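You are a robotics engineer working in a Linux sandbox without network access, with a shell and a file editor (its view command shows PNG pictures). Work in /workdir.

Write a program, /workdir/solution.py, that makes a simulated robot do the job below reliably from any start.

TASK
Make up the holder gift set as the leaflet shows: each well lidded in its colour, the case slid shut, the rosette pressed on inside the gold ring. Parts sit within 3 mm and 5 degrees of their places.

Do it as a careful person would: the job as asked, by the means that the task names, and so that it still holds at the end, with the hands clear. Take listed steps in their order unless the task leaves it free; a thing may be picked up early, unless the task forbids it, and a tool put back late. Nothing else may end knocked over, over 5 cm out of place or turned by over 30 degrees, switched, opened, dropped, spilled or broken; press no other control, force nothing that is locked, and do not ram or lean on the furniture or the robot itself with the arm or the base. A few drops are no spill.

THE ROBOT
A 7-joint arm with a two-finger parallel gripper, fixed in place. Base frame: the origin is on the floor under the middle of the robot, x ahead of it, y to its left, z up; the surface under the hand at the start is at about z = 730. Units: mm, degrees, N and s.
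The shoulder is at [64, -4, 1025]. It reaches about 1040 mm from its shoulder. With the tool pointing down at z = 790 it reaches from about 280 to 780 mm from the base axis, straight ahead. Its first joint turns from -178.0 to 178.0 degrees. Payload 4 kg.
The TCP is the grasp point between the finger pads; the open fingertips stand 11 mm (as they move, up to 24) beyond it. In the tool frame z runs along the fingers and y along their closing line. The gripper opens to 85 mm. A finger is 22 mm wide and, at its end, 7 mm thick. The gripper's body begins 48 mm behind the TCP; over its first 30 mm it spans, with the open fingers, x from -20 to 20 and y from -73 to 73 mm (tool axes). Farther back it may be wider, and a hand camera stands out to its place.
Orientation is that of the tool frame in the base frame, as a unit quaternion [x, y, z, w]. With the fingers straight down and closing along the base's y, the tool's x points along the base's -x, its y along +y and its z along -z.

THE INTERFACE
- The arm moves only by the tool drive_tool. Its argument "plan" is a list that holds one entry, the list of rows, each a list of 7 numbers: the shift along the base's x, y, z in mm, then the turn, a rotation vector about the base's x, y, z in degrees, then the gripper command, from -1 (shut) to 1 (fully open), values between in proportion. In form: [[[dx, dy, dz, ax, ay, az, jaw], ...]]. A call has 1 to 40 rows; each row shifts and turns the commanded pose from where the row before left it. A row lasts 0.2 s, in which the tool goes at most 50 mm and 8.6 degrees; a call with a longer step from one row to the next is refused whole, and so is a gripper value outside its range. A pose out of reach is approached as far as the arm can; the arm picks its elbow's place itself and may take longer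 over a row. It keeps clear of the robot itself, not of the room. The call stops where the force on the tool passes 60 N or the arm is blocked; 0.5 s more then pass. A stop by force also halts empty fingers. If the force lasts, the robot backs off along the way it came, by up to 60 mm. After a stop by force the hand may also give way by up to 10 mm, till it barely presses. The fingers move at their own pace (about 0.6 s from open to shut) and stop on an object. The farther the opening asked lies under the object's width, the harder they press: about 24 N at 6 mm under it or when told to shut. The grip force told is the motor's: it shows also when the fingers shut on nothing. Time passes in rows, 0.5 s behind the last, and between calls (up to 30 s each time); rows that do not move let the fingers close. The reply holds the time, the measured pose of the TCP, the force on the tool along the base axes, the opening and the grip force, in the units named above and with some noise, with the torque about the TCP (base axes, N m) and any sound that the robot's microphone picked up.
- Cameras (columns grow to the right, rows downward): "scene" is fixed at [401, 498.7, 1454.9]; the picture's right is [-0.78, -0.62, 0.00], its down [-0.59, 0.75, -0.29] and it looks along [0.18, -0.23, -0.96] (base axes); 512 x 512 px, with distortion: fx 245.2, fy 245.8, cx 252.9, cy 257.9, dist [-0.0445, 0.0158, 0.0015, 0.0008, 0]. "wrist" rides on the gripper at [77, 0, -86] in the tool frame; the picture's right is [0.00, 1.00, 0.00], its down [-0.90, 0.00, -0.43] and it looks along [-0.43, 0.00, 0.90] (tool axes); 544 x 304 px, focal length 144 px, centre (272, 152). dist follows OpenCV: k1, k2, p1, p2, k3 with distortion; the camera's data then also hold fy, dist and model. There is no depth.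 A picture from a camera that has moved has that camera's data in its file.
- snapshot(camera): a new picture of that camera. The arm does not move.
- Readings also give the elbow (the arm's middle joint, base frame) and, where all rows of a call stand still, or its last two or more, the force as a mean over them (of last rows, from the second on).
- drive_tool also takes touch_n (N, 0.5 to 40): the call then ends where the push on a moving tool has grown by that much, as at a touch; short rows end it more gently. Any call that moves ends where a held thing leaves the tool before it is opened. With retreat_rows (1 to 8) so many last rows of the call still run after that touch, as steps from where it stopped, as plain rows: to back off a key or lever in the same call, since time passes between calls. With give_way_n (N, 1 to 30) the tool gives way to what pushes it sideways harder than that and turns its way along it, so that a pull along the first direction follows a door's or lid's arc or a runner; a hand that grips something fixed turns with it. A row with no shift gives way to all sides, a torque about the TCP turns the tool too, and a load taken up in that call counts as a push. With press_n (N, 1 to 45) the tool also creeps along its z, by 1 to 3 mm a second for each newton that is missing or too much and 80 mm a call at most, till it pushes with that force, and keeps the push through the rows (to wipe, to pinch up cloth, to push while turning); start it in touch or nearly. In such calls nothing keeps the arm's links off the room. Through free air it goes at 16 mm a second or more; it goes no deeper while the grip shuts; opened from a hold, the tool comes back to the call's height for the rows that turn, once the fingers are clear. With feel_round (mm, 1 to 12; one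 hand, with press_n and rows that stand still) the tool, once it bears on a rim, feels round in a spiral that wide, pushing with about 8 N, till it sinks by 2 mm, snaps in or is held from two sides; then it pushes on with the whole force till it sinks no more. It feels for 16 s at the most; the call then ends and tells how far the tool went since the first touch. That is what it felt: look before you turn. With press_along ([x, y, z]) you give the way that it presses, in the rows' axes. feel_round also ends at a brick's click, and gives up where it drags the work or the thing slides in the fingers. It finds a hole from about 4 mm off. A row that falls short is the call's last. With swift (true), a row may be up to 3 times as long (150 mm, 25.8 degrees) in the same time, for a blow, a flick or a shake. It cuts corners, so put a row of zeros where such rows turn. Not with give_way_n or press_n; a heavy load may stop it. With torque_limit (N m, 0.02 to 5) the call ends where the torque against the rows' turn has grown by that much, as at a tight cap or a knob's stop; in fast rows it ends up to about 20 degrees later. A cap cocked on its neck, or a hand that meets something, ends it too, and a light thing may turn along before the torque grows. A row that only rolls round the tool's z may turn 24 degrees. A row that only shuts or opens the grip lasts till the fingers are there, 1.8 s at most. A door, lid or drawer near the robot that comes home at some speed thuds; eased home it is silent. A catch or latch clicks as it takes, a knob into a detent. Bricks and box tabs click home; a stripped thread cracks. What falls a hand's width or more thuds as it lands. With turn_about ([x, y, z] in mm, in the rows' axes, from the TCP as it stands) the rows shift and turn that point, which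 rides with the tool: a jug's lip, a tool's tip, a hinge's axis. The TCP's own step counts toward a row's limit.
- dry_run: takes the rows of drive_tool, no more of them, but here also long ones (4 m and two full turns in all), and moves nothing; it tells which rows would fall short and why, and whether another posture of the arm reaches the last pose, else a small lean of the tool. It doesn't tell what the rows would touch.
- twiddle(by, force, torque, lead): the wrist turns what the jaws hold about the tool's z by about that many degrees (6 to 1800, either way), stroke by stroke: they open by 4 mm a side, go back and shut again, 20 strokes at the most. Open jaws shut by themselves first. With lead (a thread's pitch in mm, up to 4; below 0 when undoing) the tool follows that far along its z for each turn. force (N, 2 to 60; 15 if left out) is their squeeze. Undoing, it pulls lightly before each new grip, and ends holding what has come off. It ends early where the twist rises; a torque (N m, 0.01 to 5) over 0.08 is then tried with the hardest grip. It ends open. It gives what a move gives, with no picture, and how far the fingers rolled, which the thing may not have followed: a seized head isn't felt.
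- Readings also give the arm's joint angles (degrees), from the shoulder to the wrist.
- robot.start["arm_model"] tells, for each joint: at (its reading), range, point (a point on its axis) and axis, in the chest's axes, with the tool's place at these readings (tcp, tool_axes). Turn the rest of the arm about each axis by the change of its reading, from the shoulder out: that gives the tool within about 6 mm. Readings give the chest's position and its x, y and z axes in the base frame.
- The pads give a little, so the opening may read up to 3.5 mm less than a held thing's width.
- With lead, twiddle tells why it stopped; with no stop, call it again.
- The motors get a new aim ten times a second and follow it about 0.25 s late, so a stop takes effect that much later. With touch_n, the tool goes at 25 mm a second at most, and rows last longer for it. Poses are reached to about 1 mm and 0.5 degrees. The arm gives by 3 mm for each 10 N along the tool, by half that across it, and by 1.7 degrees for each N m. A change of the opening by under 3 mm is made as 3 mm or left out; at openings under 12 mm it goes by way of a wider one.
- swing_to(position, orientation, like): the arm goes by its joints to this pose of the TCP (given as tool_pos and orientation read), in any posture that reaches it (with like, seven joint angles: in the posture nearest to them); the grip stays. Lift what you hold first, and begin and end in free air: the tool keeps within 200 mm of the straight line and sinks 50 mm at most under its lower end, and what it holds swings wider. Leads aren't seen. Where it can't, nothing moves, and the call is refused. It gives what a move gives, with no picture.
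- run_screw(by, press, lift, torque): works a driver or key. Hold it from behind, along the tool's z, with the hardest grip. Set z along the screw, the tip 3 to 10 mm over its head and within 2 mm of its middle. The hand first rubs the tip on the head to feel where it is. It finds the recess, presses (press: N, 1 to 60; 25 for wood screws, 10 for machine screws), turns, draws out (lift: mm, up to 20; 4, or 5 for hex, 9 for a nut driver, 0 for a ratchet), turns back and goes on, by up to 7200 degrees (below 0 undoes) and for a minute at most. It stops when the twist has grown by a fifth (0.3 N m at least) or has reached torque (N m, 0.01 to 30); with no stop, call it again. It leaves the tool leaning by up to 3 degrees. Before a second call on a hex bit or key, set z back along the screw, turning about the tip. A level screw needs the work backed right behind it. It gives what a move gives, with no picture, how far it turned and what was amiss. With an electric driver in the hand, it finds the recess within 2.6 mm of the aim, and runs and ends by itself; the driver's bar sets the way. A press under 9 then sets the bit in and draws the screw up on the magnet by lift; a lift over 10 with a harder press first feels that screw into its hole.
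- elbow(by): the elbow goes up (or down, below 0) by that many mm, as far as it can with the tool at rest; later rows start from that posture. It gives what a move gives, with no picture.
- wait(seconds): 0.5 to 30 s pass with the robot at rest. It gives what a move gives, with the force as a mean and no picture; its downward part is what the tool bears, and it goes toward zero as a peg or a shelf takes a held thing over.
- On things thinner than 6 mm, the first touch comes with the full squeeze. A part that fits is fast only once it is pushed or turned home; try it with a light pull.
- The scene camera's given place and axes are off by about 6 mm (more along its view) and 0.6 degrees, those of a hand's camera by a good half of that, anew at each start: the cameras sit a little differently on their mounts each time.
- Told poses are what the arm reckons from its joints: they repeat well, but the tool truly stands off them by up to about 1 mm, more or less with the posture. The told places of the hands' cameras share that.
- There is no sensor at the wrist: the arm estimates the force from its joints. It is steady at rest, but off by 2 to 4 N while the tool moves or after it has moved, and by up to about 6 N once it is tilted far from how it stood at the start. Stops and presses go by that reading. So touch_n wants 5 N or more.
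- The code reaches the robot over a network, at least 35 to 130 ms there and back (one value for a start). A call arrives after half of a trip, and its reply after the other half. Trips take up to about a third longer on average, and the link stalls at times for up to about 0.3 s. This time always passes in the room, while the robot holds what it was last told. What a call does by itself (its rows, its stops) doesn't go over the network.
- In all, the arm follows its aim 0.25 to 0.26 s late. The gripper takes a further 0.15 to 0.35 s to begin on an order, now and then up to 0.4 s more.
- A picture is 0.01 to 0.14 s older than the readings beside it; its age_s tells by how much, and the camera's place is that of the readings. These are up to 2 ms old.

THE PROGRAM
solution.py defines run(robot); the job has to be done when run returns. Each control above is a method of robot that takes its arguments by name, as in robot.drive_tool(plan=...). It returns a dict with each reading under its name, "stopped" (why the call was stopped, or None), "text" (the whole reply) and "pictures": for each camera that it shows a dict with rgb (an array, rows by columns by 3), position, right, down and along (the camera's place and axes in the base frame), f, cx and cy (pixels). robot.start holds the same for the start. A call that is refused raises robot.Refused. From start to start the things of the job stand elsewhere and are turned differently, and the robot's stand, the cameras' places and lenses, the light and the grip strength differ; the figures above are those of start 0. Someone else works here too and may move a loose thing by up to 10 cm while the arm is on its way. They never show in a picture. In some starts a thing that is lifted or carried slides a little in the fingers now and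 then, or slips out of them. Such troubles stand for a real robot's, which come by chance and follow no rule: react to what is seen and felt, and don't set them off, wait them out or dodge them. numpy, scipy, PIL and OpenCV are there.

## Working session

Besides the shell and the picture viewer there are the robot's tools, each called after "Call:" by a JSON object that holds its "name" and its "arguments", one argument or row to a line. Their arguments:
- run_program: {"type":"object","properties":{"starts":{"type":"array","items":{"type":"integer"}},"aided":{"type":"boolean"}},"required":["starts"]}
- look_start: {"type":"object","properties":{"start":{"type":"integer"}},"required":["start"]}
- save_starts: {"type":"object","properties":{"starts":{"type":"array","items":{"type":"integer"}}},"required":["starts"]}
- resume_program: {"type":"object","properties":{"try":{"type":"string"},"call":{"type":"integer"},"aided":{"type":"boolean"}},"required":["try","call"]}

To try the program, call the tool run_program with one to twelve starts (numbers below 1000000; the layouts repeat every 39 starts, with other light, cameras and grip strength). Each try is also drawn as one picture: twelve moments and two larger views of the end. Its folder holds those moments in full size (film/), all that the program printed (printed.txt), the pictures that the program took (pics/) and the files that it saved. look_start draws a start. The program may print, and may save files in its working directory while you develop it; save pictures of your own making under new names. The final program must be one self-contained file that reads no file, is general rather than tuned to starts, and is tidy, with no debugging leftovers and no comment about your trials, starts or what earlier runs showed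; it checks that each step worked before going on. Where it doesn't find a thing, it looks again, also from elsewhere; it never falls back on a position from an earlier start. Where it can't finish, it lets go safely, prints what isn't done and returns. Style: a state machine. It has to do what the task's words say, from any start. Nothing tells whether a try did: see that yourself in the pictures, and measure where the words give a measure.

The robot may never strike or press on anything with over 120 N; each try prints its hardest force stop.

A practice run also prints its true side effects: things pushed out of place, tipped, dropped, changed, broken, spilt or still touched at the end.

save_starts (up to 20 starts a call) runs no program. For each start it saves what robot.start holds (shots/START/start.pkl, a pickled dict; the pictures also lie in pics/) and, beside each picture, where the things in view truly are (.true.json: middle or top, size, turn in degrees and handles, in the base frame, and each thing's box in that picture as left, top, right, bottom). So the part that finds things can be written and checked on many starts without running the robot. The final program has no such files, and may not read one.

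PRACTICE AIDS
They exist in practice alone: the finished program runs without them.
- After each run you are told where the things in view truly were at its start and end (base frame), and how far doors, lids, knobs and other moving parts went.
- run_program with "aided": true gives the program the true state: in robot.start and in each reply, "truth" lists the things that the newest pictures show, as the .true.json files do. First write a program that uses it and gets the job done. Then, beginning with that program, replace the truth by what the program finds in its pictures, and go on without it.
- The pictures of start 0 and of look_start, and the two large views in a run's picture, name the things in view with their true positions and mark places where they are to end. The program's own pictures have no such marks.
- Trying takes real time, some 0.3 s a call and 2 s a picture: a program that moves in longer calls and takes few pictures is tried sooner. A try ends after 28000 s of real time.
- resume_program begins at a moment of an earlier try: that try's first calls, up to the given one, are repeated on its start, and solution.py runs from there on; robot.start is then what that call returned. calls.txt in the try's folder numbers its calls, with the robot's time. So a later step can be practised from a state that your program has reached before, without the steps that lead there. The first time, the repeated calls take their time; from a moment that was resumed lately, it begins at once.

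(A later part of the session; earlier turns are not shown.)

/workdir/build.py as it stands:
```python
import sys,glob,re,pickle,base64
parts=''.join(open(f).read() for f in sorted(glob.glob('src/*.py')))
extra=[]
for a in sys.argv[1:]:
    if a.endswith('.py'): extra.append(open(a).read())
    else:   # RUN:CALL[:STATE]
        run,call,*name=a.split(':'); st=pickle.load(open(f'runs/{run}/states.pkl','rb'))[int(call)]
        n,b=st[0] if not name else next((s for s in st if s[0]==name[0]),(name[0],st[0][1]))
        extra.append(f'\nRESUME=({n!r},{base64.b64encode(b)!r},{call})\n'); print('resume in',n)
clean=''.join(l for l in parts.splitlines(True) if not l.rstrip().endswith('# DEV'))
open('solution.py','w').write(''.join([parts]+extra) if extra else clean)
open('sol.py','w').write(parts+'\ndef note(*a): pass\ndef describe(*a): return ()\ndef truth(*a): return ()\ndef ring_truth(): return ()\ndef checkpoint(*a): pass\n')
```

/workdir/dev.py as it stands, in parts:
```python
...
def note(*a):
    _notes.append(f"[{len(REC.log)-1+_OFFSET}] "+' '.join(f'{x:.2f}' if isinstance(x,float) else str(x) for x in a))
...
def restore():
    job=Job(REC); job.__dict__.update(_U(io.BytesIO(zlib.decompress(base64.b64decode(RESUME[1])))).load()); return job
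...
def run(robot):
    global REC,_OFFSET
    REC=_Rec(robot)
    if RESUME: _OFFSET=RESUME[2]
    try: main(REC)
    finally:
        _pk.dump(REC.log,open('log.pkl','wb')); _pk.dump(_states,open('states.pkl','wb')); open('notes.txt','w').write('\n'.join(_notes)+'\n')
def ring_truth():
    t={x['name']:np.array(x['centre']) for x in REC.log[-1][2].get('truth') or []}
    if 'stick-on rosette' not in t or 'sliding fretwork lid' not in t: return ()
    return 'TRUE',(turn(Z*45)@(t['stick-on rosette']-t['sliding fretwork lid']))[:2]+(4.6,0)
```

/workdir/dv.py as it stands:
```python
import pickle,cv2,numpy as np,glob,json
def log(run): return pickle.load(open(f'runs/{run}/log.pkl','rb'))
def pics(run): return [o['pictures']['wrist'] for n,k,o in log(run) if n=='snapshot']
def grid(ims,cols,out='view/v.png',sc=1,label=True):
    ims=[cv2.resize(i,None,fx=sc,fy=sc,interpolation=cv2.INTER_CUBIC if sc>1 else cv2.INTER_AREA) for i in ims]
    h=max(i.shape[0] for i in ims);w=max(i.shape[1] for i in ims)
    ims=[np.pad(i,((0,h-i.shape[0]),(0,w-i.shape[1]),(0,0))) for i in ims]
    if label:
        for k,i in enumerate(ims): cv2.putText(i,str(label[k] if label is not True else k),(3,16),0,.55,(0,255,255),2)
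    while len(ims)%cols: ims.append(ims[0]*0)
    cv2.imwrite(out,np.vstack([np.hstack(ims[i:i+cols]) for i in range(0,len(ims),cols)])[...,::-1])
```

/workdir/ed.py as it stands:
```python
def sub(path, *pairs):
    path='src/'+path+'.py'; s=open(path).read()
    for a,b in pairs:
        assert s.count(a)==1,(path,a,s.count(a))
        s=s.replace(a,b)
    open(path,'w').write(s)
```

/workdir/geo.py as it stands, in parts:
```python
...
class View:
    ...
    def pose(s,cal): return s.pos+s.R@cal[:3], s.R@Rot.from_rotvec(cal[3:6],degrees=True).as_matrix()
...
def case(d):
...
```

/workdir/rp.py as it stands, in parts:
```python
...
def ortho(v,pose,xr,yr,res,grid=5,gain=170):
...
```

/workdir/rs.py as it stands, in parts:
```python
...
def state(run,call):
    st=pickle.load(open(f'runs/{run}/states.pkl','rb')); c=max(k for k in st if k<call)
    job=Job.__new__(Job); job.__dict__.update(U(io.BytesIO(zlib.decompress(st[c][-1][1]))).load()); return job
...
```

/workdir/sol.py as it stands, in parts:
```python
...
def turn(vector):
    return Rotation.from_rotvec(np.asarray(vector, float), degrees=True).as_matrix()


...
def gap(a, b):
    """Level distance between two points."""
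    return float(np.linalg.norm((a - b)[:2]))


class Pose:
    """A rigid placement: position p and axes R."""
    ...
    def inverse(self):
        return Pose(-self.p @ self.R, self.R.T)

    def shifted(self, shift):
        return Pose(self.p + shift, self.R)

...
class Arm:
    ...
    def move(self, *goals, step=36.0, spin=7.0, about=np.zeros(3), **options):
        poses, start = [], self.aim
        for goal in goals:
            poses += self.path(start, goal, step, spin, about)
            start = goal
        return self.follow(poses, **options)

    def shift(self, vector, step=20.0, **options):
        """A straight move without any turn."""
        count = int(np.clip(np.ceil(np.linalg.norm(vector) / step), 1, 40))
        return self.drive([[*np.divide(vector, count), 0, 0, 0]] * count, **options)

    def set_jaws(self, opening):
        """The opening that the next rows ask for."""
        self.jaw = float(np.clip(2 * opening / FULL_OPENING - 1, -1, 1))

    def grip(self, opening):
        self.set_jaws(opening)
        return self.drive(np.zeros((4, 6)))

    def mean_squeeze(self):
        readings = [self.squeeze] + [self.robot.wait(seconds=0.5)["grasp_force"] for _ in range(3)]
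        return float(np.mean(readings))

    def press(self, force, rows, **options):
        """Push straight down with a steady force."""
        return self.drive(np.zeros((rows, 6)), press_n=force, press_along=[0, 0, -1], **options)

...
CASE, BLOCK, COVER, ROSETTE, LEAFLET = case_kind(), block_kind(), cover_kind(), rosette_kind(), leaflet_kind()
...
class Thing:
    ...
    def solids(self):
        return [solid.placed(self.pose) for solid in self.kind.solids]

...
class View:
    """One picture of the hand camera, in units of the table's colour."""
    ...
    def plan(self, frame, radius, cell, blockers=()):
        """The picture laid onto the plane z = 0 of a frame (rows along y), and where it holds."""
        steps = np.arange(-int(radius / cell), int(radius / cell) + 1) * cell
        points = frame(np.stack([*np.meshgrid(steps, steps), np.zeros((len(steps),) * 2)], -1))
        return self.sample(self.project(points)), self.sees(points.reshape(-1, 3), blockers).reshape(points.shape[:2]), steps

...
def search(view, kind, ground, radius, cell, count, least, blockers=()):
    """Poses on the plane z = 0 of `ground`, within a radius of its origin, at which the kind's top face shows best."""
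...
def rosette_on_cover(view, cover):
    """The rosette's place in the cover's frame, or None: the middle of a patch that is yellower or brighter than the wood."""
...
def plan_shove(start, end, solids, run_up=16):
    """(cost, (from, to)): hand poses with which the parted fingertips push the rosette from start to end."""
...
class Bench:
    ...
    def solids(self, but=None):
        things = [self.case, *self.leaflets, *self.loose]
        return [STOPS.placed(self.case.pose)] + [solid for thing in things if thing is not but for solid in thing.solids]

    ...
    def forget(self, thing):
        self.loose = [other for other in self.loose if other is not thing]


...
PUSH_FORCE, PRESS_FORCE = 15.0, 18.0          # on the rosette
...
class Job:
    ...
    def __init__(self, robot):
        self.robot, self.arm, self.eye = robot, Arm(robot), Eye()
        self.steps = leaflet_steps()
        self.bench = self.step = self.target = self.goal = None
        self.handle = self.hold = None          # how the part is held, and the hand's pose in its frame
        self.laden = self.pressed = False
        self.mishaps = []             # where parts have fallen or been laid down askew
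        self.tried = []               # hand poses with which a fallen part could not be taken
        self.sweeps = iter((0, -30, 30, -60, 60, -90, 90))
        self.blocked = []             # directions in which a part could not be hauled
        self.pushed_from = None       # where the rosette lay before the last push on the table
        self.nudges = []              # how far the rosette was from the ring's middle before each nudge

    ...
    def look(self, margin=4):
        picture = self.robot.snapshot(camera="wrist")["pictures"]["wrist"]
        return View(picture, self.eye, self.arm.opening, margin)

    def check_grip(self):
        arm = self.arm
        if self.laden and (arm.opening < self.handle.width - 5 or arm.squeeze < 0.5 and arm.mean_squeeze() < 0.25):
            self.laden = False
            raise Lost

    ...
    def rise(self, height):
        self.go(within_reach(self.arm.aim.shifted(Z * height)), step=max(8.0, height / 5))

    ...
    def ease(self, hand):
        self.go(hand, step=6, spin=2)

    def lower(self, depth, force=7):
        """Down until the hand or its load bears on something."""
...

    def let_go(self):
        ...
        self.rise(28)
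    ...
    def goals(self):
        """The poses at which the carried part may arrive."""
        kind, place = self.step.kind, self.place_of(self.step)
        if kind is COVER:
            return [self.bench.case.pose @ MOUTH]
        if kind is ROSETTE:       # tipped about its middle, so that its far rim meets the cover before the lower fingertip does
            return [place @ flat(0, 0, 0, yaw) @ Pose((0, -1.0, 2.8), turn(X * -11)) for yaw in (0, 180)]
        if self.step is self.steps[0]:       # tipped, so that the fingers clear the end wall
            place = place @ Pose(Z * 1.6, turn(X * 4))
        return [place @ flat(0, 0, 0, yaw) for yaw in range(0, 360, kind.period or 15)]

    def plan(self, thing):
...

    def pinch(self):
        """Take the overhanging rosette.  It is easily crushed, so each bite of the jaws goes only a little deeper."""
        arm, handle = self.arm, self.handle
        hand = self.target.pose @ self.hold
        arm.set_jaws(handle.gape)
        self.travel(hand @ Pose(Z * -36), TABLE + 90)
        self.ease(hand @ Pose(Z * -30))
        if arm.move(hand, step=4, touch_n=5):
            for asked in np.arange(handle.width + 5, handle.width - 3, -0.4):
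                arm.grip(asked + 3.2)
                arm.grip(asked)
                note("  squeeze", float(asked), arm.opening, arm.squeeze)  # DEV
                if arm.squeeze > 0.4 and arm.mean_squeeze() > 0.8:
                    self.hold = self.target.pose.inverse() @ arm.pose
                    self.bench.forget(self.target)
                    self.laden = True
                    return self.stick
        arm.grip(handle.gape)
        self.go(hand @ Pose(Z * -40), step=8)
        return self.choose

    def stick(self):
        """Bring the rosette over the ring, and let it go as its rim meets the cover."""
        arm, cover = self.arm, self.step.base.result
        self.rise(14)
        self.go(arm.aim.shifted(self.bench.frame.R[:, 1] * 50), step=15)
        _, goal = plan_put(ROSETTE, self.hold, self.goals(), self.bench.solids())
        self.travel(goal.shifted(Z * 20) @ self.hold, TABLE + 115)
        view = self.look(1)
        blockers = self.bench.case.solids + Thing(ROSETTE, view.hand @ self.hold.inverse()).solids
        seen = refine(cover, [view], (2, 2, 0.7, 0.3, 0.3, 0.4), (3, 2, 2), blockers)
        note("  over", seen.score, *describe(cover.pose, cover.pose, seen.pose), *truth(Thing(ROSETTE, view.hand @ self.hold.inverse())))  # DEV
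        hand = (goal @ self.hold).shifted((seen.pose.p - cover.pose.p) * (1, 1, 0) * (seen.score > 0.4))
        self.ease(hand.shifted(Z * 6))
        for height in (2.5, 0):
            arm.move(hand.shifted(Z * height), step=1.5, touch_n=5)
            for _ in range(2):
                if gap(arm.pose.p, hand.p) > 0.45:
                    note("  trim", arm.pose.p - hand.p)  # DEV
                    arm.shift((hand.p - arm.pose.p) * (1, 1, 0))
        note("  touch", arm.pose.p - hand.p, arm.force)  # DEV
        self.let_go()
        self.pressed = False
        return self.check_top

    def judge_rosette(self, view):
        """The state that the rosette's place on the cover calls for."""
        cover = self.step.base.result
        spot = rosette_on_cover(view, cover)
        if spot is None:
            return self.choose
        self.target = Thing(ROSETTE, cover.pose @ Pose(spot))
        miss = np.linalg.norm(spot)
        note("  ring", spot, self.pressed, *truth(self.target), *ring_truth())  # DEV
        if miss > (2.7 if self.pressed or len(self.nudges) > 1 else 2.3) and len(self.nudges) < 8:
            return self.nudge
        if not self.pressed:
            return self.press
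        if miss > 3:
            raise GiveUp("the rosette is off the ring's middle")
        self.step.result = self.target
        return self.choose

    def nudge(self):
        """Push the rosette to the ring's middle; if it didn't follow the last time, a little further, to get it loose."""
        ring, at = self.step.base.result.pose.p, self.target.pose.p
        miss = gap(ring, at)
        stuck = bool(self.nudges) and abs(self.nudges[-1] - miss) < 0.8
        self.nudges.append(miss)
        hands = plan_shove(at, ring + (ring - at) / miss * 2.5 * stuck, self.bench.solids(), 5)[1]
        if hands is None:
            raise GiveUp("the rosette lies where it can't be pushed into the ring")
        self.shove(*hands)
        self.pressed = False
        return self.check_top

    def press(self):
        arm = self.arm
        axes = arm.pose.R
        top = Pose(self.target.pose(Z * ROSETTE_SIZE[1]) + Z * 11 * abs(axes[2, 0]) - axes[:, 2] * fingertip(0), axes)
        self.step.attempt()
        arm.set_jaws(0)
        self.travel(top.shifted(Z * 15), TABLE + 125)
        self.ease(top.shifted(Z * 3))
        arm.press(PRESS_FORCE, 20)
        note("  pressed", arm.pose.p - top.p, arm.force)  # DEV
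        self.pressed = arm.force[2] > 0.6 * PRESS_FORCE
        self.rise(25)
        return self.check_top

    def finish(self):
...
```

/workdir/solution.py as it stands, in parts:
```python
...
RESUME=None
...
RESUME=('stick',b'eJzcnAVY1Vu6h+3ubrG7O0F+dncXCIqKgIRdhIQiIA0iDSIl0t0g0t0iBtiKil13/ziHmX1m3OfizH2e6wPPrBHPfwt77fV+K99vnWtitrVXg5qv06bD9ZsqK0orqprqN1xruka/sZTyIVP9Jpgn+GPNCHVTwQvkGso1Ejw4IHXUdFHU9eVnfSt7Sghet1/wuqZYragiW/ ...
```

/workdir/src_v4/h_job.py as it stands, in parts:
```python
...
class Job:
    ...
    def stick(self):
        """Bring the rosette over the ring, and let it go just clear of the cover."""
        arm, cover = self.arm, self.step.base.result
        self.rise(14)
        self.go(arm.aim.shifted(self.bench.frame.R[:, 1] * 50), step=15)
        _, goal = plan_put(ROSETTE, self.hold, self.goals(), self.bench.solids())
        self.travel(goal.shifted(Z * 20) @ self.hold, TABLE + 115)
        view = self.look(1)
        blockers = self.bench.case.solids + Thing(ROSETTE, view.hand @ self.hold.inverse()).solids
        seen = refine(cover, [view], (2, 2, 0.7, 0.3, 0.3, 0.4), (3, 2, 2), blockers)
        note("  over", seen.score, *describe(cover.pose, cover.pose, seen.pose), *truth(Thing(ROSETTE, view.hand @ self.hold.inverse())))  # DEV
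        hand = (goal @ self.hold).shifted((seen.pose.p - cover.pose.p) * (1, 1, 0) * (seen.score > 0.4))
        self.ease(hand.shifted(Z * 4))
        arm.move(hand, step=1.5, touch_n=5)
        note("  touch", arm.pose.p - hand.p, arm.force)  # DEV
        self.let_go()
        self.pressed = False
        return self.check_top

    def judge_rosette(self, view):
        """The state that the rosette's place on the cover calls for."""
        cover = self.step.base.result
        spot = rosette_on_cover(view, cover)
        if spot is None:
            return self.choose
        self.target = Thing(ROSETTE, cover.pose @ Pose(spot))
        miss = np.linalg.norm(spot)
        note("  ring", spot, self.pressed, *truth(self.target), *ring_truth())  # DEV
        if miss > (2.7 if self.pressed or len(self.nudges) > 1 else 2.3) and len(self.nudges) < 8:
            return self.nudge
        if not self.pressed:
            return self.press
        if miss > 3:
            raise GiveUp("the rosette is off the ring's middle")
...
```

Call:
{"name": "resume_program", "arguments": {
  "try": "064_start23",
  "call": 283,
  "aided": true
}}

```text
start 23: the program ran to its end; ended at 596 s after 108 calls; force stops 0; side effects: set rosette is still touched; picture: runs/076_start23/film.png
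truly, at the start (base frame, mm): waxed holder block middle [448.0, 540.0, 746.0], turned -129.0 degrees; waxed holder block middle [338.0, 424.0, 746.0], turned 81.0 degrees; waxed holder block middle [399.0, 345.0, 746.0], turned 42.0 degrees; knobbed lid middle [337.0, 283.0, 743.0], turned -45.0 degrees; knobbed lid middle [528.0, 132.0, 743.0], turned -41.0 degrees; knobbed lid middle [583.0, 191.0, 743.0], turned -111.0 degrees; knobbed lid middle [278.0, 488.0, 743.0], turned -124.0 degrees; knobbed lid middle [478.0, 258.0, 743.0], turned 167.0 degrees; knobbed lid middle [744.0, 224.0, 743.0], turned -127.0 degrees; sliding fretwork lid middle [666.0, 4.0, 752.0], turned -45.0 degrees; stick-on rosette middle [396.0, 618.0, 740.0], turned 33.0 degrees; presentation case middle [561.0, 391.0, 766.0], turned -45.0 degrees
truly, at the end (base frame, mm): waxed holder block middle [609.0, 343.0, 752.0], turned -135.0 degrees; waxed holder block middle [559.0, 391.0, 752.0], turned 45.0 degrees; knobbed lid middle [526.0, 456.0, 775.0], turned -43.0 degrees; knobbed lid middle [496.0, 425.0, 775.0], turned -19.0 degrees; knobbed lid middle [625.0, 359.0, 775.0], turned 168.0 degrees; knobbed lid middle [594.0, 328.0, 775.0], turned -112.0 degrees; sliding fretwork lid middle [563.0, 389.0, 802.0], turned -45.0 degrees; stick-on rosette middle [551.0, 404.0, 814.0], turned -142.0 degrees; presentation case middle [560.0, 392.0, 766.0], turned -45.0 degrees; leaflet middle [815.0, 457.0, 863.0], turned -32.0 degrees
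0 ([567.0, 392.0, 808.0], 5, -153.0) ([563.0, 389.0, 808.0], 5, -157.0) ([566.0, 391.0, 814.0], 25, -157.0)
1 ([565.0, 394.0, 808.0], 5, -156.0) ([563.0, 390.0, 808.0], 4, -156.0) ([565.0, 391.0, 814.0], 23, -157.0)
2 ([566.0, 394.0, 808.0], 4, -156.0) ([563.0, 391.0, 808.0], 4, -156.0) ([565.0, 392.0, 813.0], 22, -156.0)
3 ([566.0, 394.0, 808.0], 4, -156.0) ([562.0, 389.0, 808.0], 5, -156.0) ([565.0, 391.0, 814.0], 24, -156.0)
4 ([566.0, 394.0, 808.0], 4, -157.0) ([563.0, 390.0, 808.0], 4, -157.0) ([565.0, 391.0, 814.0], 22, -157.0)
5 ([566.0, 394.0, 808.0], 4, -156.0) ([562.0, 390.0, 808.0], 5, -156.0) ([565.0, 391.0, 814.0], 23, -156.0)
6 ([555.0, 401.0, 808.0], 5, -129.0) ([551.0, 397.0, 808.0], 5, -127.0) ([554.0, 400.0, 815.0], 26, -129.0)
7 ([555.0, 402.0, 808.0], 4, -133.0) ([551.0, 399.0, 808.0], 4, -131.0) ([553.0, 402.0, 814.0], 22, -132.0)
8 ([554.0, 403.0, 808.0], 5, -137.0) ([550.0, 399.0, 808.0], 4, -136.0) ([552.0, 402.0, 814.0], 21, -137.0)
9 ([553.0, 404.0, 808.0], 5, -141.0) ([550.0, 402.0, 808.0], 4, -140.0) ([551.0, 403.0, 813.0], 20, -141.0)
10 ([553.0, 404.0, 808.0], 4, -142.0) ([549.0, 402.0, 808.0], 4, -142.0) ([550.0, 404.0, 814.0], 24, -144.0)
11 ([554.0, 406.0, 808.0], 4, -141.0) ([549.0, 402.0, 808.0], 4, -142.0) ([551.0, 404.0, 814.0], 21, -142.0)
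```

```bash
cd /workdir
grep -v '^RESUME' runs/067_start23/solution.py | tail -16 | cut -c1-220; grep -A14 '== stick' runs/064_start23/notes.txt | cut -c1-160
```

```text
        arm.grip(48); a=ros(); arm.shift(Z*10,5); r=ros(); print(name,a,r)
        if r[1]<3: return True
        arm.move(at,step=4,touch_n=5)
    def repinch(w):
        arm.grip(w+3.2); arm.grip(w); print('  squeeze',arm.opening,arm.squeeze)
    repinch(40.4)
    if test('repinch'): return
    repinch(40.4); job.lower(4,5); print(arm.pose.p-at.p,arm.force)
    if test('lower'): return
    repinch(40.4); arm.move(R@Pose(Y*-20,turn(X*-7))@Pose(Y*20)@job.hold,spin=2,touch_n=6); print(arm.force,arm.squeeze,ros())
    if test('lever'): return
    repinch(40.4); repinch(40.0); repinch(39.6); repinch(39.2)
    if test('deeper'): return
    job.lower(4,5); arm.shift(R.R[:,0]*4,2); arm.shift(R.R[:,0]*-4,2)
    if test('rub'): return

[274] == stick
[278]   over 0.92 [ 0.1 -0.4 -0.1] [ 0.1 -0.  -0. ] ERR [-0.8 -0.6  1.1] yaw 2.1 tilt 11
[280]   trim [ 0.1 -0.8  2.5]
[282]   touch [0.1 0.3 0.3] [ 1.6 -0.5  3.1]
[284] == check_top
[286]   case 0.62 [-0.9 -0.1  0.1] [ 0.  0. -0.]
[286]   result 0.83 [-0.7  0.6  0.4] [-0.1  0.1 -0. ] ERR [-0.9 -0.2  0.1] yaw 0.2 tilt 0
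[286]   density 0.05
[286] == choose
[286] == hunt
[300] == choose
[300] == herd
[302] == choose
[302] == hunt
[312] == choose
```

```bash
cd /workdir && cat > exp21.py <<'EOF'

def ros():
    r=REC.snapshot(camera='wrist'); t=[t for t in r['truth'] if 'rosette' in t['name']]
    return t and (t[0]['centre'],t[0]['tilt'],t[0]['yaw'])
def main(robot):
    job=restore(); arm=job.arm; arm.note(robot.start); arm.set_jaws(48); C=job.bench.case.pose; job.laden=False
    h=arm.pose; x=h.R[:,0]; asked=41
    for k in range(6):
        arm.move(h,step=5); arm.shift(x*8,2); arm.move(h,step=2)
        for _ in range(6):
            asked-=0.4; arm.grip(asked+3.2); arm.grip(asked)
            if arm.squeeze>0.4 and arm.mean_squeeze()>0.8: break
        print(asked,arm.opening,arm.squeeze,ros())
        arm.grip(48); job.lower(4,5); arm.shift(x*4,2); arm.shift(x*-4,2)
        arm.shift(Z*16,5); r=ros(); print(k,r)
        if r[1]<3: break
EOF
python3 build.py dev.py exp21.py 064_start23:274:stick
```

```text
resume in stick
```

Call:
{"name": "resume_program", "arguments": {
  "try": "064_start23",
  "call": 283,
  "aided": true
}}

```text
start 23: the program ran to its end; ended at 581 s after 78 calls; force stops 0; side effects: none; picture: runs/077_start23/film.png
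truly, at the start (base frame, mm): waxed holder block middle [448.0, 540.0, 746.0], turned -129.0 degrees; waxed holder block middle [338.0, 424.0, 746.0], turned 81.0 degrees; waxed holder block middle [399.0, 345.0, 746.0], turned 42.0 degrees; knobbed lid middle [337.0, 283.0, 743.0], turned -45.0 degrees; knobbed lid middle [528.0, 132.0, 743.0], turned -41.0 degrees; knobbed lid middle [583.0, 191.0, 743.0], turned -111.0 degrees; knobbed lid middle [278.0, 488.0, 743.0], turned -124.0 degrees; knobbed lid middle [478.0, 258.0, 743.0], turned 167.0 degrees; knobbed lid middle [744.0, 224.0, 743.0], turned -127.0 degrees; sliding fretwork lid middle [666.0, 4.0, 752.0], turned -45.0 degrees; stick-on rosette middle [396.0, 618.0, 740.0], turned 33.0 degrees; presentation case middle [561.0, 391.0, 766.0], turned -45.0 degrees
truly, at the end (base frame, mm): waxed holder block middle [609.0, 343.0, 752.0], turned -135.0 degrees; waxed holder block middle [559.0, 391.0, 752.0], turned 45.0 degrees; knobbed lid middle [526.0, 456.0, 775.0], turned -43.0 degrees; knobbed lid middle [496.0, 425.0, 775.0], turned -19.0 degrees; knobbed lid middle [625.0, 359.0, 775.0], turned 168.0 degrees; knobbed lid middle [594.0, 328.0, 775.0], turned -112.0 degrees; sliding fretwork lid middle [563.0, 389.0, 802.0], turned -45.0 degrees; stick-on rosette middle [557.0, 397.0, 806.0], turned -156.0 degrees; presentation case middle [560.0, 392.0, 766.0], turned -45.0 degrees; leaflet middle [815.0, 457.0, 863.0], turned -32.0 degrees
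39.800000000000004 40.5 1.2 ([557.0, 393.0, 810.0], 9, -142.0)
0 ([559.0, 395.0, 815.0], 26, -143.0)
37.40000000000001 38.1 1.6 ([553.0, 398.0, 809.0], 8, -156.0)
1 ([557.0, 399.0, 815.0], 27, -153.0)
35.00000000000002 35.2 0.6 ([557.0, 397.0, 806.0], 0, -156.0)
2 ([557.0, 397.0, 806.0], 0, -156.0)
```

```bash
cd /workdir && python3 - <<'EOF'
from ed import sub
sub('h_job',
("Pose((0, -1.0, 2.8), turn(X * -11))","Pose((0, -2.4, 2.8), turn(X * -11))"),
('''    def pinch(self):
        """Take the overhanging rosette.  It is easily crushed, so each bite of the jaws goes only a little deeper."""
''','''    def bite(self):
        """Shut the jaws on the rosette.  It is easily crushed, so each bite goes only a little deeper than the last."""
        arm, width = self.arm, self.handle.width
        for asked in np.arange(width + 5, width - 3, -0.4):
            arm.grip(asked + 3.2)
            arm.grip(asked)
            note("  squeeze", float(asked), arm.opening, arm.squeeze)  # DEV
            if arm.squeeze > 0.4 and arm.mean_squeeze() > 0.8:
                return True
        return False

    def clings(self):
        """Draw the fingers up and apart, and look whether the sticky rosette has come along with one of them."""
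        cover = self.step.base.result
        self.rise(22)
        self.arm.grip(72)
        spot = rosette_on_cover(self.look(), cover)
        note("  clings?", spot, *ring_truth())  # DEV
        return spot is None or gap(cover.pose(spot), self.target.pose.p) > 8

    def pinch(self):
        """Take the overhanging rosette."""
'''),
('''        if arm.move(hand, step=4, touch_n=5):
            for asked in np.arange(handle.width + 5, handle.width - 3, -0.4):
                arm.grip(asked + 3.2)
                arm.grip(asked)
                note("  squeeze", float(asked), arm.opening, arm.squeeze)  # DEV
                if arm.squeeze > 0.4 and arm.mean_squeeze() > 0.8:
                    self.hold = self.target.pose.inverse() @ arm.pose
                    self.bench.forget(self.target)
                    self.laden = True
                    return self.stick
''','''        if arm.move(hand, step=4, touch_n=5) and self.bite():
            self.hold = self.target.pose.inverse() @ arm.pose
            self.bench.forget(self.target)
            self.laden = True
            return self.stick
'''),
('''        self.ease(hand.shifted(Z * 6))
        for height in (2.5, 0):
            arm.move(hand.shifted(Z * height), step=1.5, touch_n=5)
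            for _ in range(2):
                if gap(arm.pose.p, hand.p) > 0.45:
                    note("  trim", arm.pose.p - hand.p)  # DEV
                    arm.shift((hand.p - arm.pose.p) * (1, 1, 0))
        note("  touch", arm.pose.p - hand.p, arm.force)  # DEV
        self.let_go()
        self.pressed = False
        return self.check_top
''','''        self.ease(hand.shifted(Z * 4))
        arm.move(hand, step=1.5, touch_n=5)
        note("  touch", arm.pose.p - hand.p, arm.force)  # DEV
        self.target, self.laden, self.pressed = Thing(ROSETTE, cover.pose), False, False
        return self.release

    def release(self):
        """Open the jaws.  If the rim sticks to a pad, roll it along the pad and work it off with a deeper bite."""
        arm, hand = self.arm, self.arm.aim
        for _ in range(6):
            arm.grip(self.handle.release)
            if not self.clings():
                break
            arm.grip(self.handle.release)
            arm.move(hand, hand @ Pose(X * 8), hand, step=4, touch_n=7)
            self.bite()
        else:
            arm.grip(self.handle.release)
            self.rise(22)
        return self.check_top
'''),
('''        if miss > (2.7 if self.pressed or len(self.nudges) > 1 else 2.3) and len(self.nudges) < 8:''',
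 '''        if miss > (2.8 if self.pressed else 2.5) and len(self.nudges) < 8:'''),
('''        """Push the rosette to the ring's middle; if it didn't follow the last time, a little further, to get it loose."""
        ring, at = self.step.base.result.pose.p, self.target.pose.p
        miss = gap(ring, at)
        stuck = bool(self.nudges) and abs(self.nudges[-1] - miss) < 0.8
        self.nudges.append(miss)
        hands = plan_shove(at, ring + (ring - at) / miss * 2.5 * stuck, self.bench.solids(), 5)[1]
''','''        """Push the rosette to the ring's middle.  While it sticks, push it across the cover, which can't slide that way."""
        ring, at = self.step.base.result.pose, self.target.pose.p
        loose = bool(self.nudges) and gap(self.nudges[-1], at) > 2 and not self.pressed
        self.nudges.append(at)
        end = ring.p if loose else at + ring.R[:, 1] * np.copysign(7, ring.R[:, 1] @ (ring.p - at))
        hands = plan_shove(at, end, self.bench.solids(), 5)[1]
'''),
("# how far the rosette was from the ring's middle before each nudge","# where the rosette lay on the cover before each push"),
('''        arm = self.arm
        axes = arm.pose.R
        top =''','''        """Press the rosette on.  If it comes up with a fingertip, dab it down until it stays, and press anew."""
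        arm = self.arm
        axes = arm.pose.R
        top ='''),
('''        self.ease(top.shifted(Z * 3))
        arm.press(PRESS_FORCE, 20)
        note("  pressed", arm.pose.p - top.p, arm.force)  # DEV
        self.pressed = arm.force[2] > 0.6 * PRESS_FORCE
        self.rise(25)
        return self.check_top
''','''        for force, rows in [(PRESS_FORCE, 20)] + [(8, 6)] * 10:
            self.ease(top.shifted(Z * 3))
            arm.press(force, rows)
            note("  pressed", arm.pose.p - top.p, arm.force)  # DEV
            self.pressed = arm.force[2] > 0.7 * PRESS_FORCE
            if not self.clings():
                break
            arm.grip(0)
        return self.check_top
'''))
EOF
python3 build.py dev.py 064_start23:274:stick
```

```text
resume in stick
```

```bash
cd /workdir && cat > exp21.py <<'EOF'

def main(robot):
    job=restore(); arm=job.arm; arm.note(robot.start); job.laden=False
    job.target=Thing(ROSETTE,job.step.base.result.pose); job.find_case=job.release; job.run()
EOF
python3 build.py dev.py exp21.py 064_start23:274:stick
```

```text
resume in stick
```

Call:
{"name": "resume_program", "arguments": {
  "try": "064_start23",
  "call": 283,
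  "aided": true
}}

```text
start 23: the program ran to its end; ended at 818 s after 252 calls; force stops 0; side effects: set rosette is still touched; picture: runs/078_start23/film.png
truly, at the start (base frame, mm): waxed holder block middle [448.0, 540.0, 746.0], turned -129.0 degrees; waxed holder block middle [338.0, 424.0, 746.0], turned 81.0 degrees; waxed holder block middle [399.0, 345.0, 746.0], turned 42.0 degrees; knobbed lid middle [337.0, 283.0, 743.0], turned -45.0 degrees; knobbed lid middle [528.0, 132.0, 743.0], turned -41.0 degrees; knobbed lid middle [583.0, 191.0, 743.0], turned -111.0 degrees; knobbed lid middle [278.0, 488.0, 743.0], turned -124.0 degrees; knobbed lid middle [478.0, 258.0, 743.0], turned 167.0 degrees; knobbed lid middle [744.0, 224.0, 743.0], turned -127.0 degrees; sliding fretwork lid middle [666.0, 4.0, 752.0], turned -45.0 degrees; stick-on rosette middle [396.0, 618.0, 740.0], turned 33.0 degrees; presentation case middle [561.0, 391.0, 766.0], turned -45.0 degrees
truly, at the end (base frame, mm): waxed holder block middle [559.0, 391.0, 752.0], turned 45.0 degrees; knobbed lid middle [526.0, 456.0, 775.0], turned -43.0 degrees; knobbed lid middle [496.0, 425.0, 775.0], turned -19.0 degrees; sliding fretwork lid middle [563.0, 389.0, 802.0], turned -45.0 degrees; stick-on rosette middle [48.0, 546.0, 914.0], turned -141.0 degrees; narrow ribbon reel middle [95.0, 631.0, 763.0], turned 130.0 degrees; wooden collar middle [136.0, 590.0, 754.0], turned -49.0 degrees; narrow ribbon reel middle [54.0, 672.0, 763.0], turned 130.0 degrees; narrow ribbon reel middle [13.0, 713.0, 763.0], turned 130.0 degrees; stop peg middle [-57.0, 747.0, 758.0], turned -45.0 degrees; stop peg middle [-88.0, 778.0, 758.0], turned -45.0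 degrees; narrow ribbon reel middle [-122.0, 847.0, 763.0], turned 130.0 degrees
Stopped: no success with: rosette pressed on
Not done: rosette pressed on
```

```bash
cd /workdir && grep -v "squeeze.* 0.[0-3]0$\|density\|case" runs/078_start23/notes.txt | cut -c1-150
```

```text
[274] == release
[278]   clings? [-12.3  19.2   0. ] TRUE [-1.1 17. ]
[304]   squeeze 37.60 38.10 1.60
[311]   clings? [-16.1  19.1   0. ] TRUE [-3.2 16.3]
[337]   squeeze 37.60 38.10 0.40
[339]   squeeze 37.20 37.60 1.90
[346]   clings? [-15.9  19.6   0. ] TRUE [-3.9 17. ]
[372]   squeeze 37.60 38.10 0.70
[379]   clings? [-16.7  19.4   0. ] TRUE [-3.9 17. ]
[403]   squeeze 38.00 38.10 0.60
[410]   squeeze 37.20 37.60 1.70
[417]   clings? [-15.4  19.7   0. ] TRUE [-3.2 17.7]
[443]   squeeze 37.60 38.10 1.80
[450]   clings? [-16.4  20.1   0. ] TRUE [-4.6 17.7]
[474]   squeeze 38.00 38.10 0.60
[479]   squeeze 37.60 38.10 0.50
[484]   squeeze 37.20 37.60 2.20
[489] == check_top
[491]   result 0.83 [-0.7  0.5  0.4] [-0.   0.1  0.1] ERR [-0.9 -0.1  0.3] yaw 0.3 tilt 0
[491] == choose
[491] == hunt
[493] == choose
[493] == herd
[495]   seen rosette 0.62890303 [-100.8 -291.3    0. ] ERR [-12.2 -40.  -54.5] yaw 13.3 tilt 91
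[495] == choose
[495] == herd
[497]   seen rosette 0.61461717 [-133.3 -292.1    0. ] ERR [-12.2 -40.9 -54.5] yaw 14.3 tilt 91
[497] == choose
[497] == herd
[499]   seen rosette 0.60991293 [-165.7 -292.2    0. ] ERR [-12.  -41.2 -54.5] yaw -16.0 tilt 91
[499] == choose
[499] == herd
[501]   seen rosette 0.6119865 [-199.2 -292.1    0. ] ERR [-13.  -41.2 -54.5] yaw 2.7 tilt 92
[501] == choose
[501] == herd
[503]   seen rosette 0.6107062 [-232.  -292.7    0. ] ERR [-12.6 -41.2 -54.5] yaw 14.3 tilt 92
[503] == choose
[503] == herd
[505]   seen rosette 0.61729324 [-265.2 -293.     0. ] ERR [-12.6 -42.3 -54.5] yaw 6.0 tilt 92
[505] == choose
[505] == herd
[507]   seen rosette 0.60891193 [-298.2 -293.     0. ] ERR [-12.3 -41.8 -54.5] yaw 5.0 tilt 91
[507] == choose
[507] == herd
[509]   seen rosette 0.60101265 [-330.5 -291.6    0. ] ERR [-12.1 -40.5 -53.5] yaw 20.7 tilt 91
[509] == choose
[509] == herd
[511]   seen rosette 0.6118193 [-362.7 -292.1    0. ] ERR [-11.8 -41.2 -54.5] yaw 14.3 tilt 91
[511] == choose
[511] == herd
[513]   seen rosette 0.60376143 [-395.  -291.8    0. ] ERR [-12.2 -40.3 -53.5] yaw -15.0 tilt 91
[513] == choose
[513] == herd
[515] == choose
[515] == hunt
[517] == choose
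[517] == herd
[519]   seen rosette 0.63522875 [-385.8 -291.2    0. ] ERR [-12.9 -41.1 -55.5] yaw 1.7 tilt 91
[519] == choose
[519] == herd
[521]   seen rosette 0.6249844 [-418.8 -291.5    0. ] ERR [-12.  -41.5 -54.5] yaw 3.7 tilt 92
[521] == choose
[521] == herd
[523]   seen rosette 0.62284285 [-452.  -291.8    0. ] ERR [-12.7 -42.  -54.5] yaw 14.3 tilt 91
[523] == choose
[523] == herd
[525]   seen rosette 0.6282698 [-484.4 -291.4    0. ] ERR [-12.5 -40.3 -53.5] yaw 13.3 tilt 91
[525] == choose
[525] == finish
```

```bash
cd /workdir && python3 - <<'EOF'
from ed import sub
sub('h_job',
('''        for _ in range(6):
            arm.grip(self.handle.release)
            if not self.clings():
                break
            arm.grip(self.handle.release)
            arm.move(hand, hand @ Pose(X * 8), hand, step=4, touch_n=7)
            self.bite()
        else:
            arm.grip(self.handle.release)
            self.rise(22)
        return self.check_top
''','''        arm.grip(self.handle.release)
        for _ in range(8):
            if not self.clings():
                break
            arm.grip(self.handle.release)
            arm.move(hand, hand @ Pose(X * 8), hand, step=4, touch_n=7)
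            self.bite()
            self.lower(4, 5)
            arm.grip(self.handle.release)
            arm.move(arm.aim @ Pose(X * 4), arm.aim, step=2)
        return self.check_top
'''))
EOF
python3 build.py dev.py exp21.py 064_start23:274:stick
```

```text
resume in stick
```

Call:
{"name": "resume_program", "arguments": {
  "try": "064_start23",
  "call": 283,
  "aided": true
}}

```text
start 23: the program ran to its end; ended at 716 s after 149 calls; force stops 0; side effects: none; picture: runs/079_start23/film.png
truly, at the start (base frame, mm): waxed holder block middle [448.0, 540.0, 746.0], turned -129.0 degrees; waxed holder block middle [338.0, 424.0, 746.0], turned 81.0 degrees; waxed holder block middle [399.0, 345.0, 746.0], turned 42.0 degrees; knobbed lid middle [337.0, 283.0, 743.0], turned -45.0 degrees; knobbed lid middle [528.0, 132.0, 743.0], turned -41.0 degrees; knobbed lid middle [583.0, 191.0, 743.0], turned -111.0 degrees; knobbed lid middle [278.0, 488.0, 743.0], turned -124.0 degrees; knobbed lid middle [478.0, 258.0, 743.0], turned 167.0 degrees; knobbed lid middle [744.0, 224.0, 743.0], turned -127.0 degrees; sliding fretwork lid middle [666.0, 4.0, 752.0], turned -45.0 degrees; stick-on rosette middle [396.0, 618.0, 740.0], turned 33.0 degrees; presentation case middle [561.0, 391.0, 766.0], turned -45.0 degrees
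truly, at the end (base frame, mm): waxed holder block middle [608.0, 342.0, 752.0], turned -135.0 degrees; waxed holder block middle [510.0, 440.0, 752.0], turned 45.0 degrees; waxed holder block middle [559.0, 391.0, 752.0], turned 45.0 degrees; knobbed lid middle [525.0, 455.0, 775.0], turned -43.0 degrees; knobbed lid middle [495.0, 424.0, 775.0], turned -19.0 degrees; knobbed lid middle [624.0, 358.0, 775.0], turned 168.0 degrees; knobbed lid middle [593.0, 326.0, 775.0], turned -110.0 degrees; sliding fretwork lid middle [562.0, 387.0, 802.0], turned -45.0 degrees; stick-on rosette middle [557.0, 392.0, 806.0], turned -166.0 degrees; presentation case middle [559.0, 391.0, 766.0], turned -45.0 degrees; leaflet middle [815.0, 457.0, 863.0], turned -32.0 degrees
```

```bash
cd /workdir && grep -v "squeeze.* 0.[0-3]0$\|density\|case\|seen\|choose\|herd" runs/079_start23/notes.txt | cut -c1-130 | head -50
```

```text
[274] == release
[278]   clings? [-12.3  19.2   0. ] TRUE [-1.1 17. ]
[304]   squeeze 37.60 38.10 1.40
[313]   clings? [-19.3  18.7   0. ] TRUE [-4.6 14.8]
[351]   squeeze 35.20 35.20 1.20
[360]   clings? [-4.1 -0.9  0. ] TRUE [-7.4 -0.7]
[360] == check_top
[362]   result 0.79 [-0.7  0.8  0.4] [-0.   0.  -0.1] ERR [-1.6 -0.7  0.3] yaw 0.2 tilt 0
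[362]   ring [-4.4 -0.2  0. ] False ERR [ 1.5 -0.2  1.3] yaw 19.2 tilt 0 TRUE [-7.4 -0.7]
[362] == nudge
[362]   push [ 0. 12. -0.] tip 0.00
[365]   pushed [-0.2  0.3 -0.7] [1.1 0.6 1.4]
[367] == check_top
[369]   result 0.79 [-0.7  0.8  0.3] [-0.1  0.   0. ] ERR [-1.1 -0.2 -0.3] yaw 0.2 tilt 0
[369]   ring [-3.6  3.8  0. ] False ERR [ 0.5 -2.1  0.7] yaw -20.8 tilt 0 TRUE [-5.3  5.7]
[369] == nudge
[369]   push [ 7.1 -7.4  0. ] tip 0.00
[372]   pushed [-0.2  0.7  1.9] [-0.2  2.2  2.7]
[374] == check_top
[376]   result 0.79 [ 3.6 -0.9  0.2] [-0.1 -0.1 -0. ] ERR [-1.4 -0.4 -0.1] yaw 0.2 tilt 0
[376] == reach_lip
[378] == shut
[380]   home [-7.5 -0.4 67.3] [ 5.9 -5.8  1.6]
[382] == check_top
[384]   result 0.79 [-0.8 -0.8  0.3] [-0.   0.1  0.1] ERR [-0.8 -0.7  0.1] yaw 0.2 tilt 0
[384]   ring [-3.3  3.   0. ] False ERR [ 1.2 -2.   1.1] yaw -19.8 tilt 0 TRUE [-5.3  4.2]
[384] == nudge
[384]   push [ 7.  -6.3 -0. ] tip 0.00
[387]   pushed [-0.7  1.3  0.4] [-1.4 -0.1  3. ]
[389] == check_top
[391]   result 0.78 [ 4.1 -0.7  0.3] [-0.1  0.   0. ] ERR [-1.4 -0.4  0.2] yaw 0.2 tilt 0
[391] == reach_lip
[393] == shut
[395]   home [-7.5 -0.5 68.3] [ 7.4 -5.   1.6]
[397] == check_top
[399]   result 0.79 [-0.5 -0.8  0.3] [-0.   0.1  0. ] ERR [-1.2 -0.5  0.2] yaw 0.2 tilt 0
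[399]   ring [-3.3  3.   0. ] False ERR [ 0.8 -1.8  1.2] yaw -19.8 tilt 0 TRUE [-5.3  4.2]
[399] == nudge
[399]   push [ -0. -12.   0.] tip 0.00
[402]   pushed [-0.   0.7  0.1] [0.1 1.6 2.7]
[404] == check_top
[406]   result 0.79 [-0.6 -0.7  0.3] [-0.1  0.   0. ] ERR [-1.2 -0.2  0.4] yaw 0.2 tilt 0
[406]   ring [-2.5 -2.4  0. ] False ERR [0.1 0.2 1.4] yaw -14.8 tilt 0 TRUE [-3.9 -2.8]
[406] == nudge
[406]   push [ 6.2  5.8 -0. ] tip 0.00
[409]   pushed [ 0.2 -0.   0.5] [-0.2  1.5  1.6]
[411] == check_top
[413]   result 0.79 [-0.7 -0.7  0.2] [ 0.  0. -0.] ERR [-1.3 -0.2 -0.1] yaw 0.2 tilt 0
[413]   ring [-2.  -0.4  0. ] False ERR [-0.9 -0.6  0.9] yaw -13.8 tilt 0 TRUE [-2.5 -0. ]
[413] == press
```

```bash
cd /workdir && python3 - <<'EOF'
import glob,re,numpy as np
rows=[]
for d in sorted(glob.glob('runs/05[6-9]_*')+glob.glob('runs/06[0-4]_*')+glob.glob('runs/079_*')):
    try: L=open(d+'/notes.txt').read().split('\n')
    except Exception: continue
    for l in L:
        m=re.search(r'ring \[(.*?)\].*TRUE \[(.*?)\]',l)
        if m:
            a=np.array(m.group(1).split(),float)[:2]; b=np.array(m.group(2).split(),float); rows.append((d[5:],a,b))
A=np.array([r[1] for r in rows]); B=np.array([r[2] for r in rows])
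print(len(A),'mean err',(A-B).mean(0),'sd',(A-B).std(0))
for k in (0,1): print('true on meas',np.polyfit(A[:,k],B[:,k],1),'meas on true',np.polyfit(B[:,k],A[:,k],1))
for r in rows:
    if np.linalg.norm(r[2])>2.8 or np.linalg.norm(r[1]-r[2])>1.8: print(r)
EOF
sed -n 1,40p rp.py; sed -n 1,40p rs.py
```

```text
71 mean err [ 0.39859155 -0.08732394] sd [0.65959718 0.82767783]
true on meas [ 1.12482368 -0.39595443] meas on true [0.79418037 0.31220528]
true on meas [0.94268946 0.08692035] meas on true [ 0.76394443 -0.068373  ]
('056_start11', array([-0.6,  1.4]), array([-0.3, -0.7]))
('056_start11', array([-0.7,  1.1]), array([-0.3, -0.7]))
('056_start35', array([ 1.2, -0.4]), array([-0.3,  0.7]))
('061_start0', array([ 0.5, -1.2]), array([-0.3,  0.7]))
('061_start6', array([-0.6, -1.3]), array([-0.3,  0.7]))
('061_start8', array([-1.7,  1.3]), array([-2.5,  1.4]))
('064_start19', array([ 0.8, -2.5]), array([ 1.1, -3.5]))
('064_start19', array([ 1. , -2.5]), array([ 0.4, -2.8]))
('064_start19', array([-2.9,  1.1]), array([-3.2,  2.1]))
('064_start19', array([-2.6,  1. ]), array([-2.5,  1.4]))
('064_start19', array([-2.5,  0.8]), array([-3.2,  0.7]))
('064_start19', array([-2.5,  0.8]), array([-2.5,  1.4]))
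('079_start23', array([-4.4, -0.2]), array([-7.4, -0.7]))
('079_start23', array([-3.6,  3.8]), array([-5.3,  5.7]))
('079_start23', array([-3.3,  3. ]), array([-5.3,  4.2]))
('079_start23', array([-3.3,  3. ]), array([-5.3,  4.2]))
('079_start23', array([-2.5, -2.4]), array([-3.9, -2.8]))
from sol import *
from dv import *
import re
np.set_printoptions(suppress=True,precision=2,linewidth=160)
def views(run):
    txt=open(f'runs/{run}/notes.txt').read()
    m=re.search(r'case \[(.*?)\] (\S+) \S+ \[(.*?)\]',txt)
    eye=Eye(); L=log(run); out={}; op=85
    for i,(n,k,o) in enumerate(L):
        if 'gripper_width' in o: op=o['gripper_width']
        if n=='snapshot':
            if eye.grey is None: eye.grey=View(o['pictures']['wrist'],eye,op).grey; eye.mount=np.array(m[3].split(','),float)
            v=View(o['pictures']['wrist'],eye,op); v.truth=o.get('truth'); v.rgb=o['pictures']['wrist']['rgb']; v.opening=op; out[i]=v
    return out,Thing(CASE,flat(*map(float,m[1].split(',')),float(m[2])))
def draw(v,things,sc=2,crop=None,mask=False,allpts=False):
    im=np.clip(v.image*130,0,255)
    if mask: im[v.clear==0]+=(0,0,50)
    im=cv2.resize(np.clip(im,0,255).astype(np.uint8),None,fx=sc,fy=sc,interpolation=cv2.INTER_CUBIC)
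    for t in things:
        P=t.pose(t.kind.outline.point); ok=v.sees(P,t.solids)|allpts
        for q in v.project(P[ok]):
            if np.abs(q).max()<3000: cv2.circle(im,tuple(((q+.5)*sc-.5).round().astype(int)),0 if sc<3 else 1,(0,255,255),-1)
    if crop is not None:
        c=((v.project(crop[0]) if len(crop[0])==3 else np.array(crop[0]))*sc).astype(int); w,h=crop[1:]
        a=int(np.clip(c[0]-w//2,0,im.shape[1]-w));b=int(np.clip(c[1]-h//2,0,im.shape[0]-h)); im=im[b:b+h,a:a+w]
    return np.ascontiguousarray(im)
def ortho(v,pose,xr,yr,res,grid=5,gain=170):
    xs=np.arange(xr[0],xr[1],res); ys=np.arange(yr[1],yr[0],-res)
    P=pose(np.stack([*np.meshgrid(xs,ys),np.zeros((len(ys),len(xs)))],-1))
    im=(255*np.clip(v.sample(v.project(P))*gain/255,0,1)**.7).astype(np.uint8)
    if grid:
        for x in np.arange(np.ceil(xr[0]/grid)*grid,xr[1],grid):
            for y in np.arange(np.ceil(yr[0]/grid)*grid,yr[1],grid):
                cv2.circle(im,(int(round((x-xr[0])/res)),int(round((yr[1]-y)/res))),1,(0,0,255) if (x%10 or y%10) else (0,255,255),-1)
    return im
"""replay find_fallen: rs.py RUN:CALL ... [-e]"""
import sys,io,zlib,pickle,time,re
from rp import *
import sol
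_KINDS={k.name:k for k in [CASE,BLOCK,COVER,ROSETTE,LEAFLET,EDGE,*LIDS.values()]}
class U(pickle.Unpickler):
    def persistent_load(s,i): return _KINDS[i[1:]] if i[0]=='K' else None if i=='R' else getattr(sol,i[1:])
def state(run,call):
    st=pickle.load(open(f'runs/{run}/states.pkl','rb')); c=max(k for k in st if k<call)
    job=Job.__new__(Job); job.__dict__.update(U(io.BytesIO(zlib.decompress(st[c][-1][1]))).load()); return job
def replay(arg):
    run,call=arg.split(':'); call=int(call); job=state(run,call); V,_=views(run)
    vs=[V[k] for k in V if k<=call][-5:]
    for v in vs: v.eye=job.eye
    b=job.bench; kind=job.step.kind; spot=job.mishaps[-1]
    b.update(vs[-1],spot,230,job.wanted())
    known=[b.case,Thing(FITTINGS,b.case.pose),Thing(FELT_INSERT,b.case.pose),*b.leaflets,*b.loose]+[s.result for s in job.steps if s.result]
    f=find_fallen(vs,kind,spot,b,known); c=f.pose(Z*(16.3 if kind is BLOCK else 12.8))
    ts=[t for v in vs for t in v.truth if ('block' if kind is BLOCK else 'knobbed') in t['name']]
    t=min(ts,key=lambda t:np.linalg.norm(c-t['centre'])); g=min(ts,key=lambda t:gap(spot,np.array(t['centre']))-50*(t['tilt']>3))
    ims=[]
    for v in vs:
        if '-e' in sys.argv: im=cv2.resize(np.clip(Evidence(v,kind,b,known).layers*127+127,0,255).astype(np.uint8),None,fx=2,fy=2)
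        else: im=draw(v,[],sc=2)
        sk=SKINS[kind]; P=f.pose(sk.point+sk.middle); ok=(((sk.normal@f.pose.R.T)*(v.camera.p-P)).sum(1)>0)&(sk.look==RIM)
        for q in v.project(P[ok]): cv2.circle(im,tuple(((q+.5)*2-.5).round().astype(int)),1,(0,255,255),-1)
        w,h=220,170
        cc=(v.project(np.array(g['centre']))*2).astype(int);a=int(np.clip(cc[0]-w//2,0,im.shape[1]-w));bb=int(np.clip(cc[1]-h//2,0,im.shape[0]-h))
        ims.append(im[bb:bb+h,a:a+w].copy())
    return f"{arg} {kind.name} {f.score:.2f} err {(c-t['centre']).round(1)} tilt {f.pose.tilt:.0f}/{t['tilt']} up {(b.frame.R.T@f.pose.R[:,2]).round(1)}",ims
if __name__=='__main__':
    from multiprocessing import Pool
    with Pool(2) as p: R=p.map(replay,[a for a in sys.argv[1:] if ':' in a])
    for r in R: print(r[0])
    grid([i for r in R for i in r[1]],5,label=None)
```

```bash
cd /workdir && cat > t30.py <<'EOF'
from rs import *
import glob
def data():
    out=[]
    for d in sorted(glob.glob('runs/05[6-9]_*')+glob.glob('runs/06[0-4]_*')+glob.glob('runs/079_*')+glob.glob('runs/0[89]?_*')):
        run=d[5:]
        try: N=open(d+'/notes.txt').read().split('\n'); L=log(run)
        except Exception: continue
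        off=int(re.match(r'\[(\d+)\]',N[0]).group(1))
        for l in N:
            m=re.match(r'\[(\d+)\]\s+ring \[(.*?)\].*TRUE \[(.*?)\]',l)
            if m:
                c=int(m[1]); job=state(run,c+1); v=View(L[c-off][2]['pictures']['wrist'],job.eye,60); cover=job.steps[-2].result
                if cover: out.append((run,c,v,cover,np.array(m[3].split(),float)))
    return out
if __name__=='__main__':
    D=data(); pickle.dump([(r,c,v.plan(cv.pose.shifted(Z*7),45,0.5)[0],t) for r,c,v,cv,t in D],open('ring.pkl','wb')); print(len(D))
    sel=[d for d in D if np.linalg.norm(d[4])>3][:4]+D[::9][:8]; ims=[]
    for r,c,v,cv,t in sel:
        im=ortho(v,cv.pose.shifted(Z*4),(-36,36),(-36,36),0.25,0,gain=150); s=rosette_on_cover(v,cv)
        for p,col in ((t,(0,255,255)),(s,(255,0,255))): cv2.circle(im,(int((p[0]+36)*4),int((36-p[1])*4)),84,col,1)
        ims.append(im)
    grid(ims,4,label=None)
EOF
python3 t30.py; cat dv.py
```

```text
71
import pickle,cv2,numpy as np,glob,json
def log(run): return pickle.load(open(f'runs/{run}/log.pkl','rb'))
def pics(run): return [o['pictures']['wrist'] for n,k,o in log(run) if n=='snapshot']
def grid(ims,cols,out='view/v.png',sc=1,label=True):
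    ims=[cv2.resize(i,None,fx=sc,fy=sc,interpolation=cv2.INTER_CUBIC if sc>1 else cv2.INTER_AREA) for i in ims]
    h=max(i.shape[0] for i in ims);w=max(i.shape[1] for i in ims)
    ims=[np.pad(i,((0,h-i.shape[0]),(0,w-i.shape[1]),(0,0))) for i in ims]
    if label:
        for k,i in enumerate(ims): cv2.putText(i,str(label[k] if label is not True else k),(3,16),0,.55,(0,255,255),2)
    while len(ims)%cols: ims.append(ims[0]*0)
    cv2.imwrite(out,np.vstack([np.hstack(ims[i:i+cols]) for i in range(0,len(ims),cols)])[...,::-1])
```

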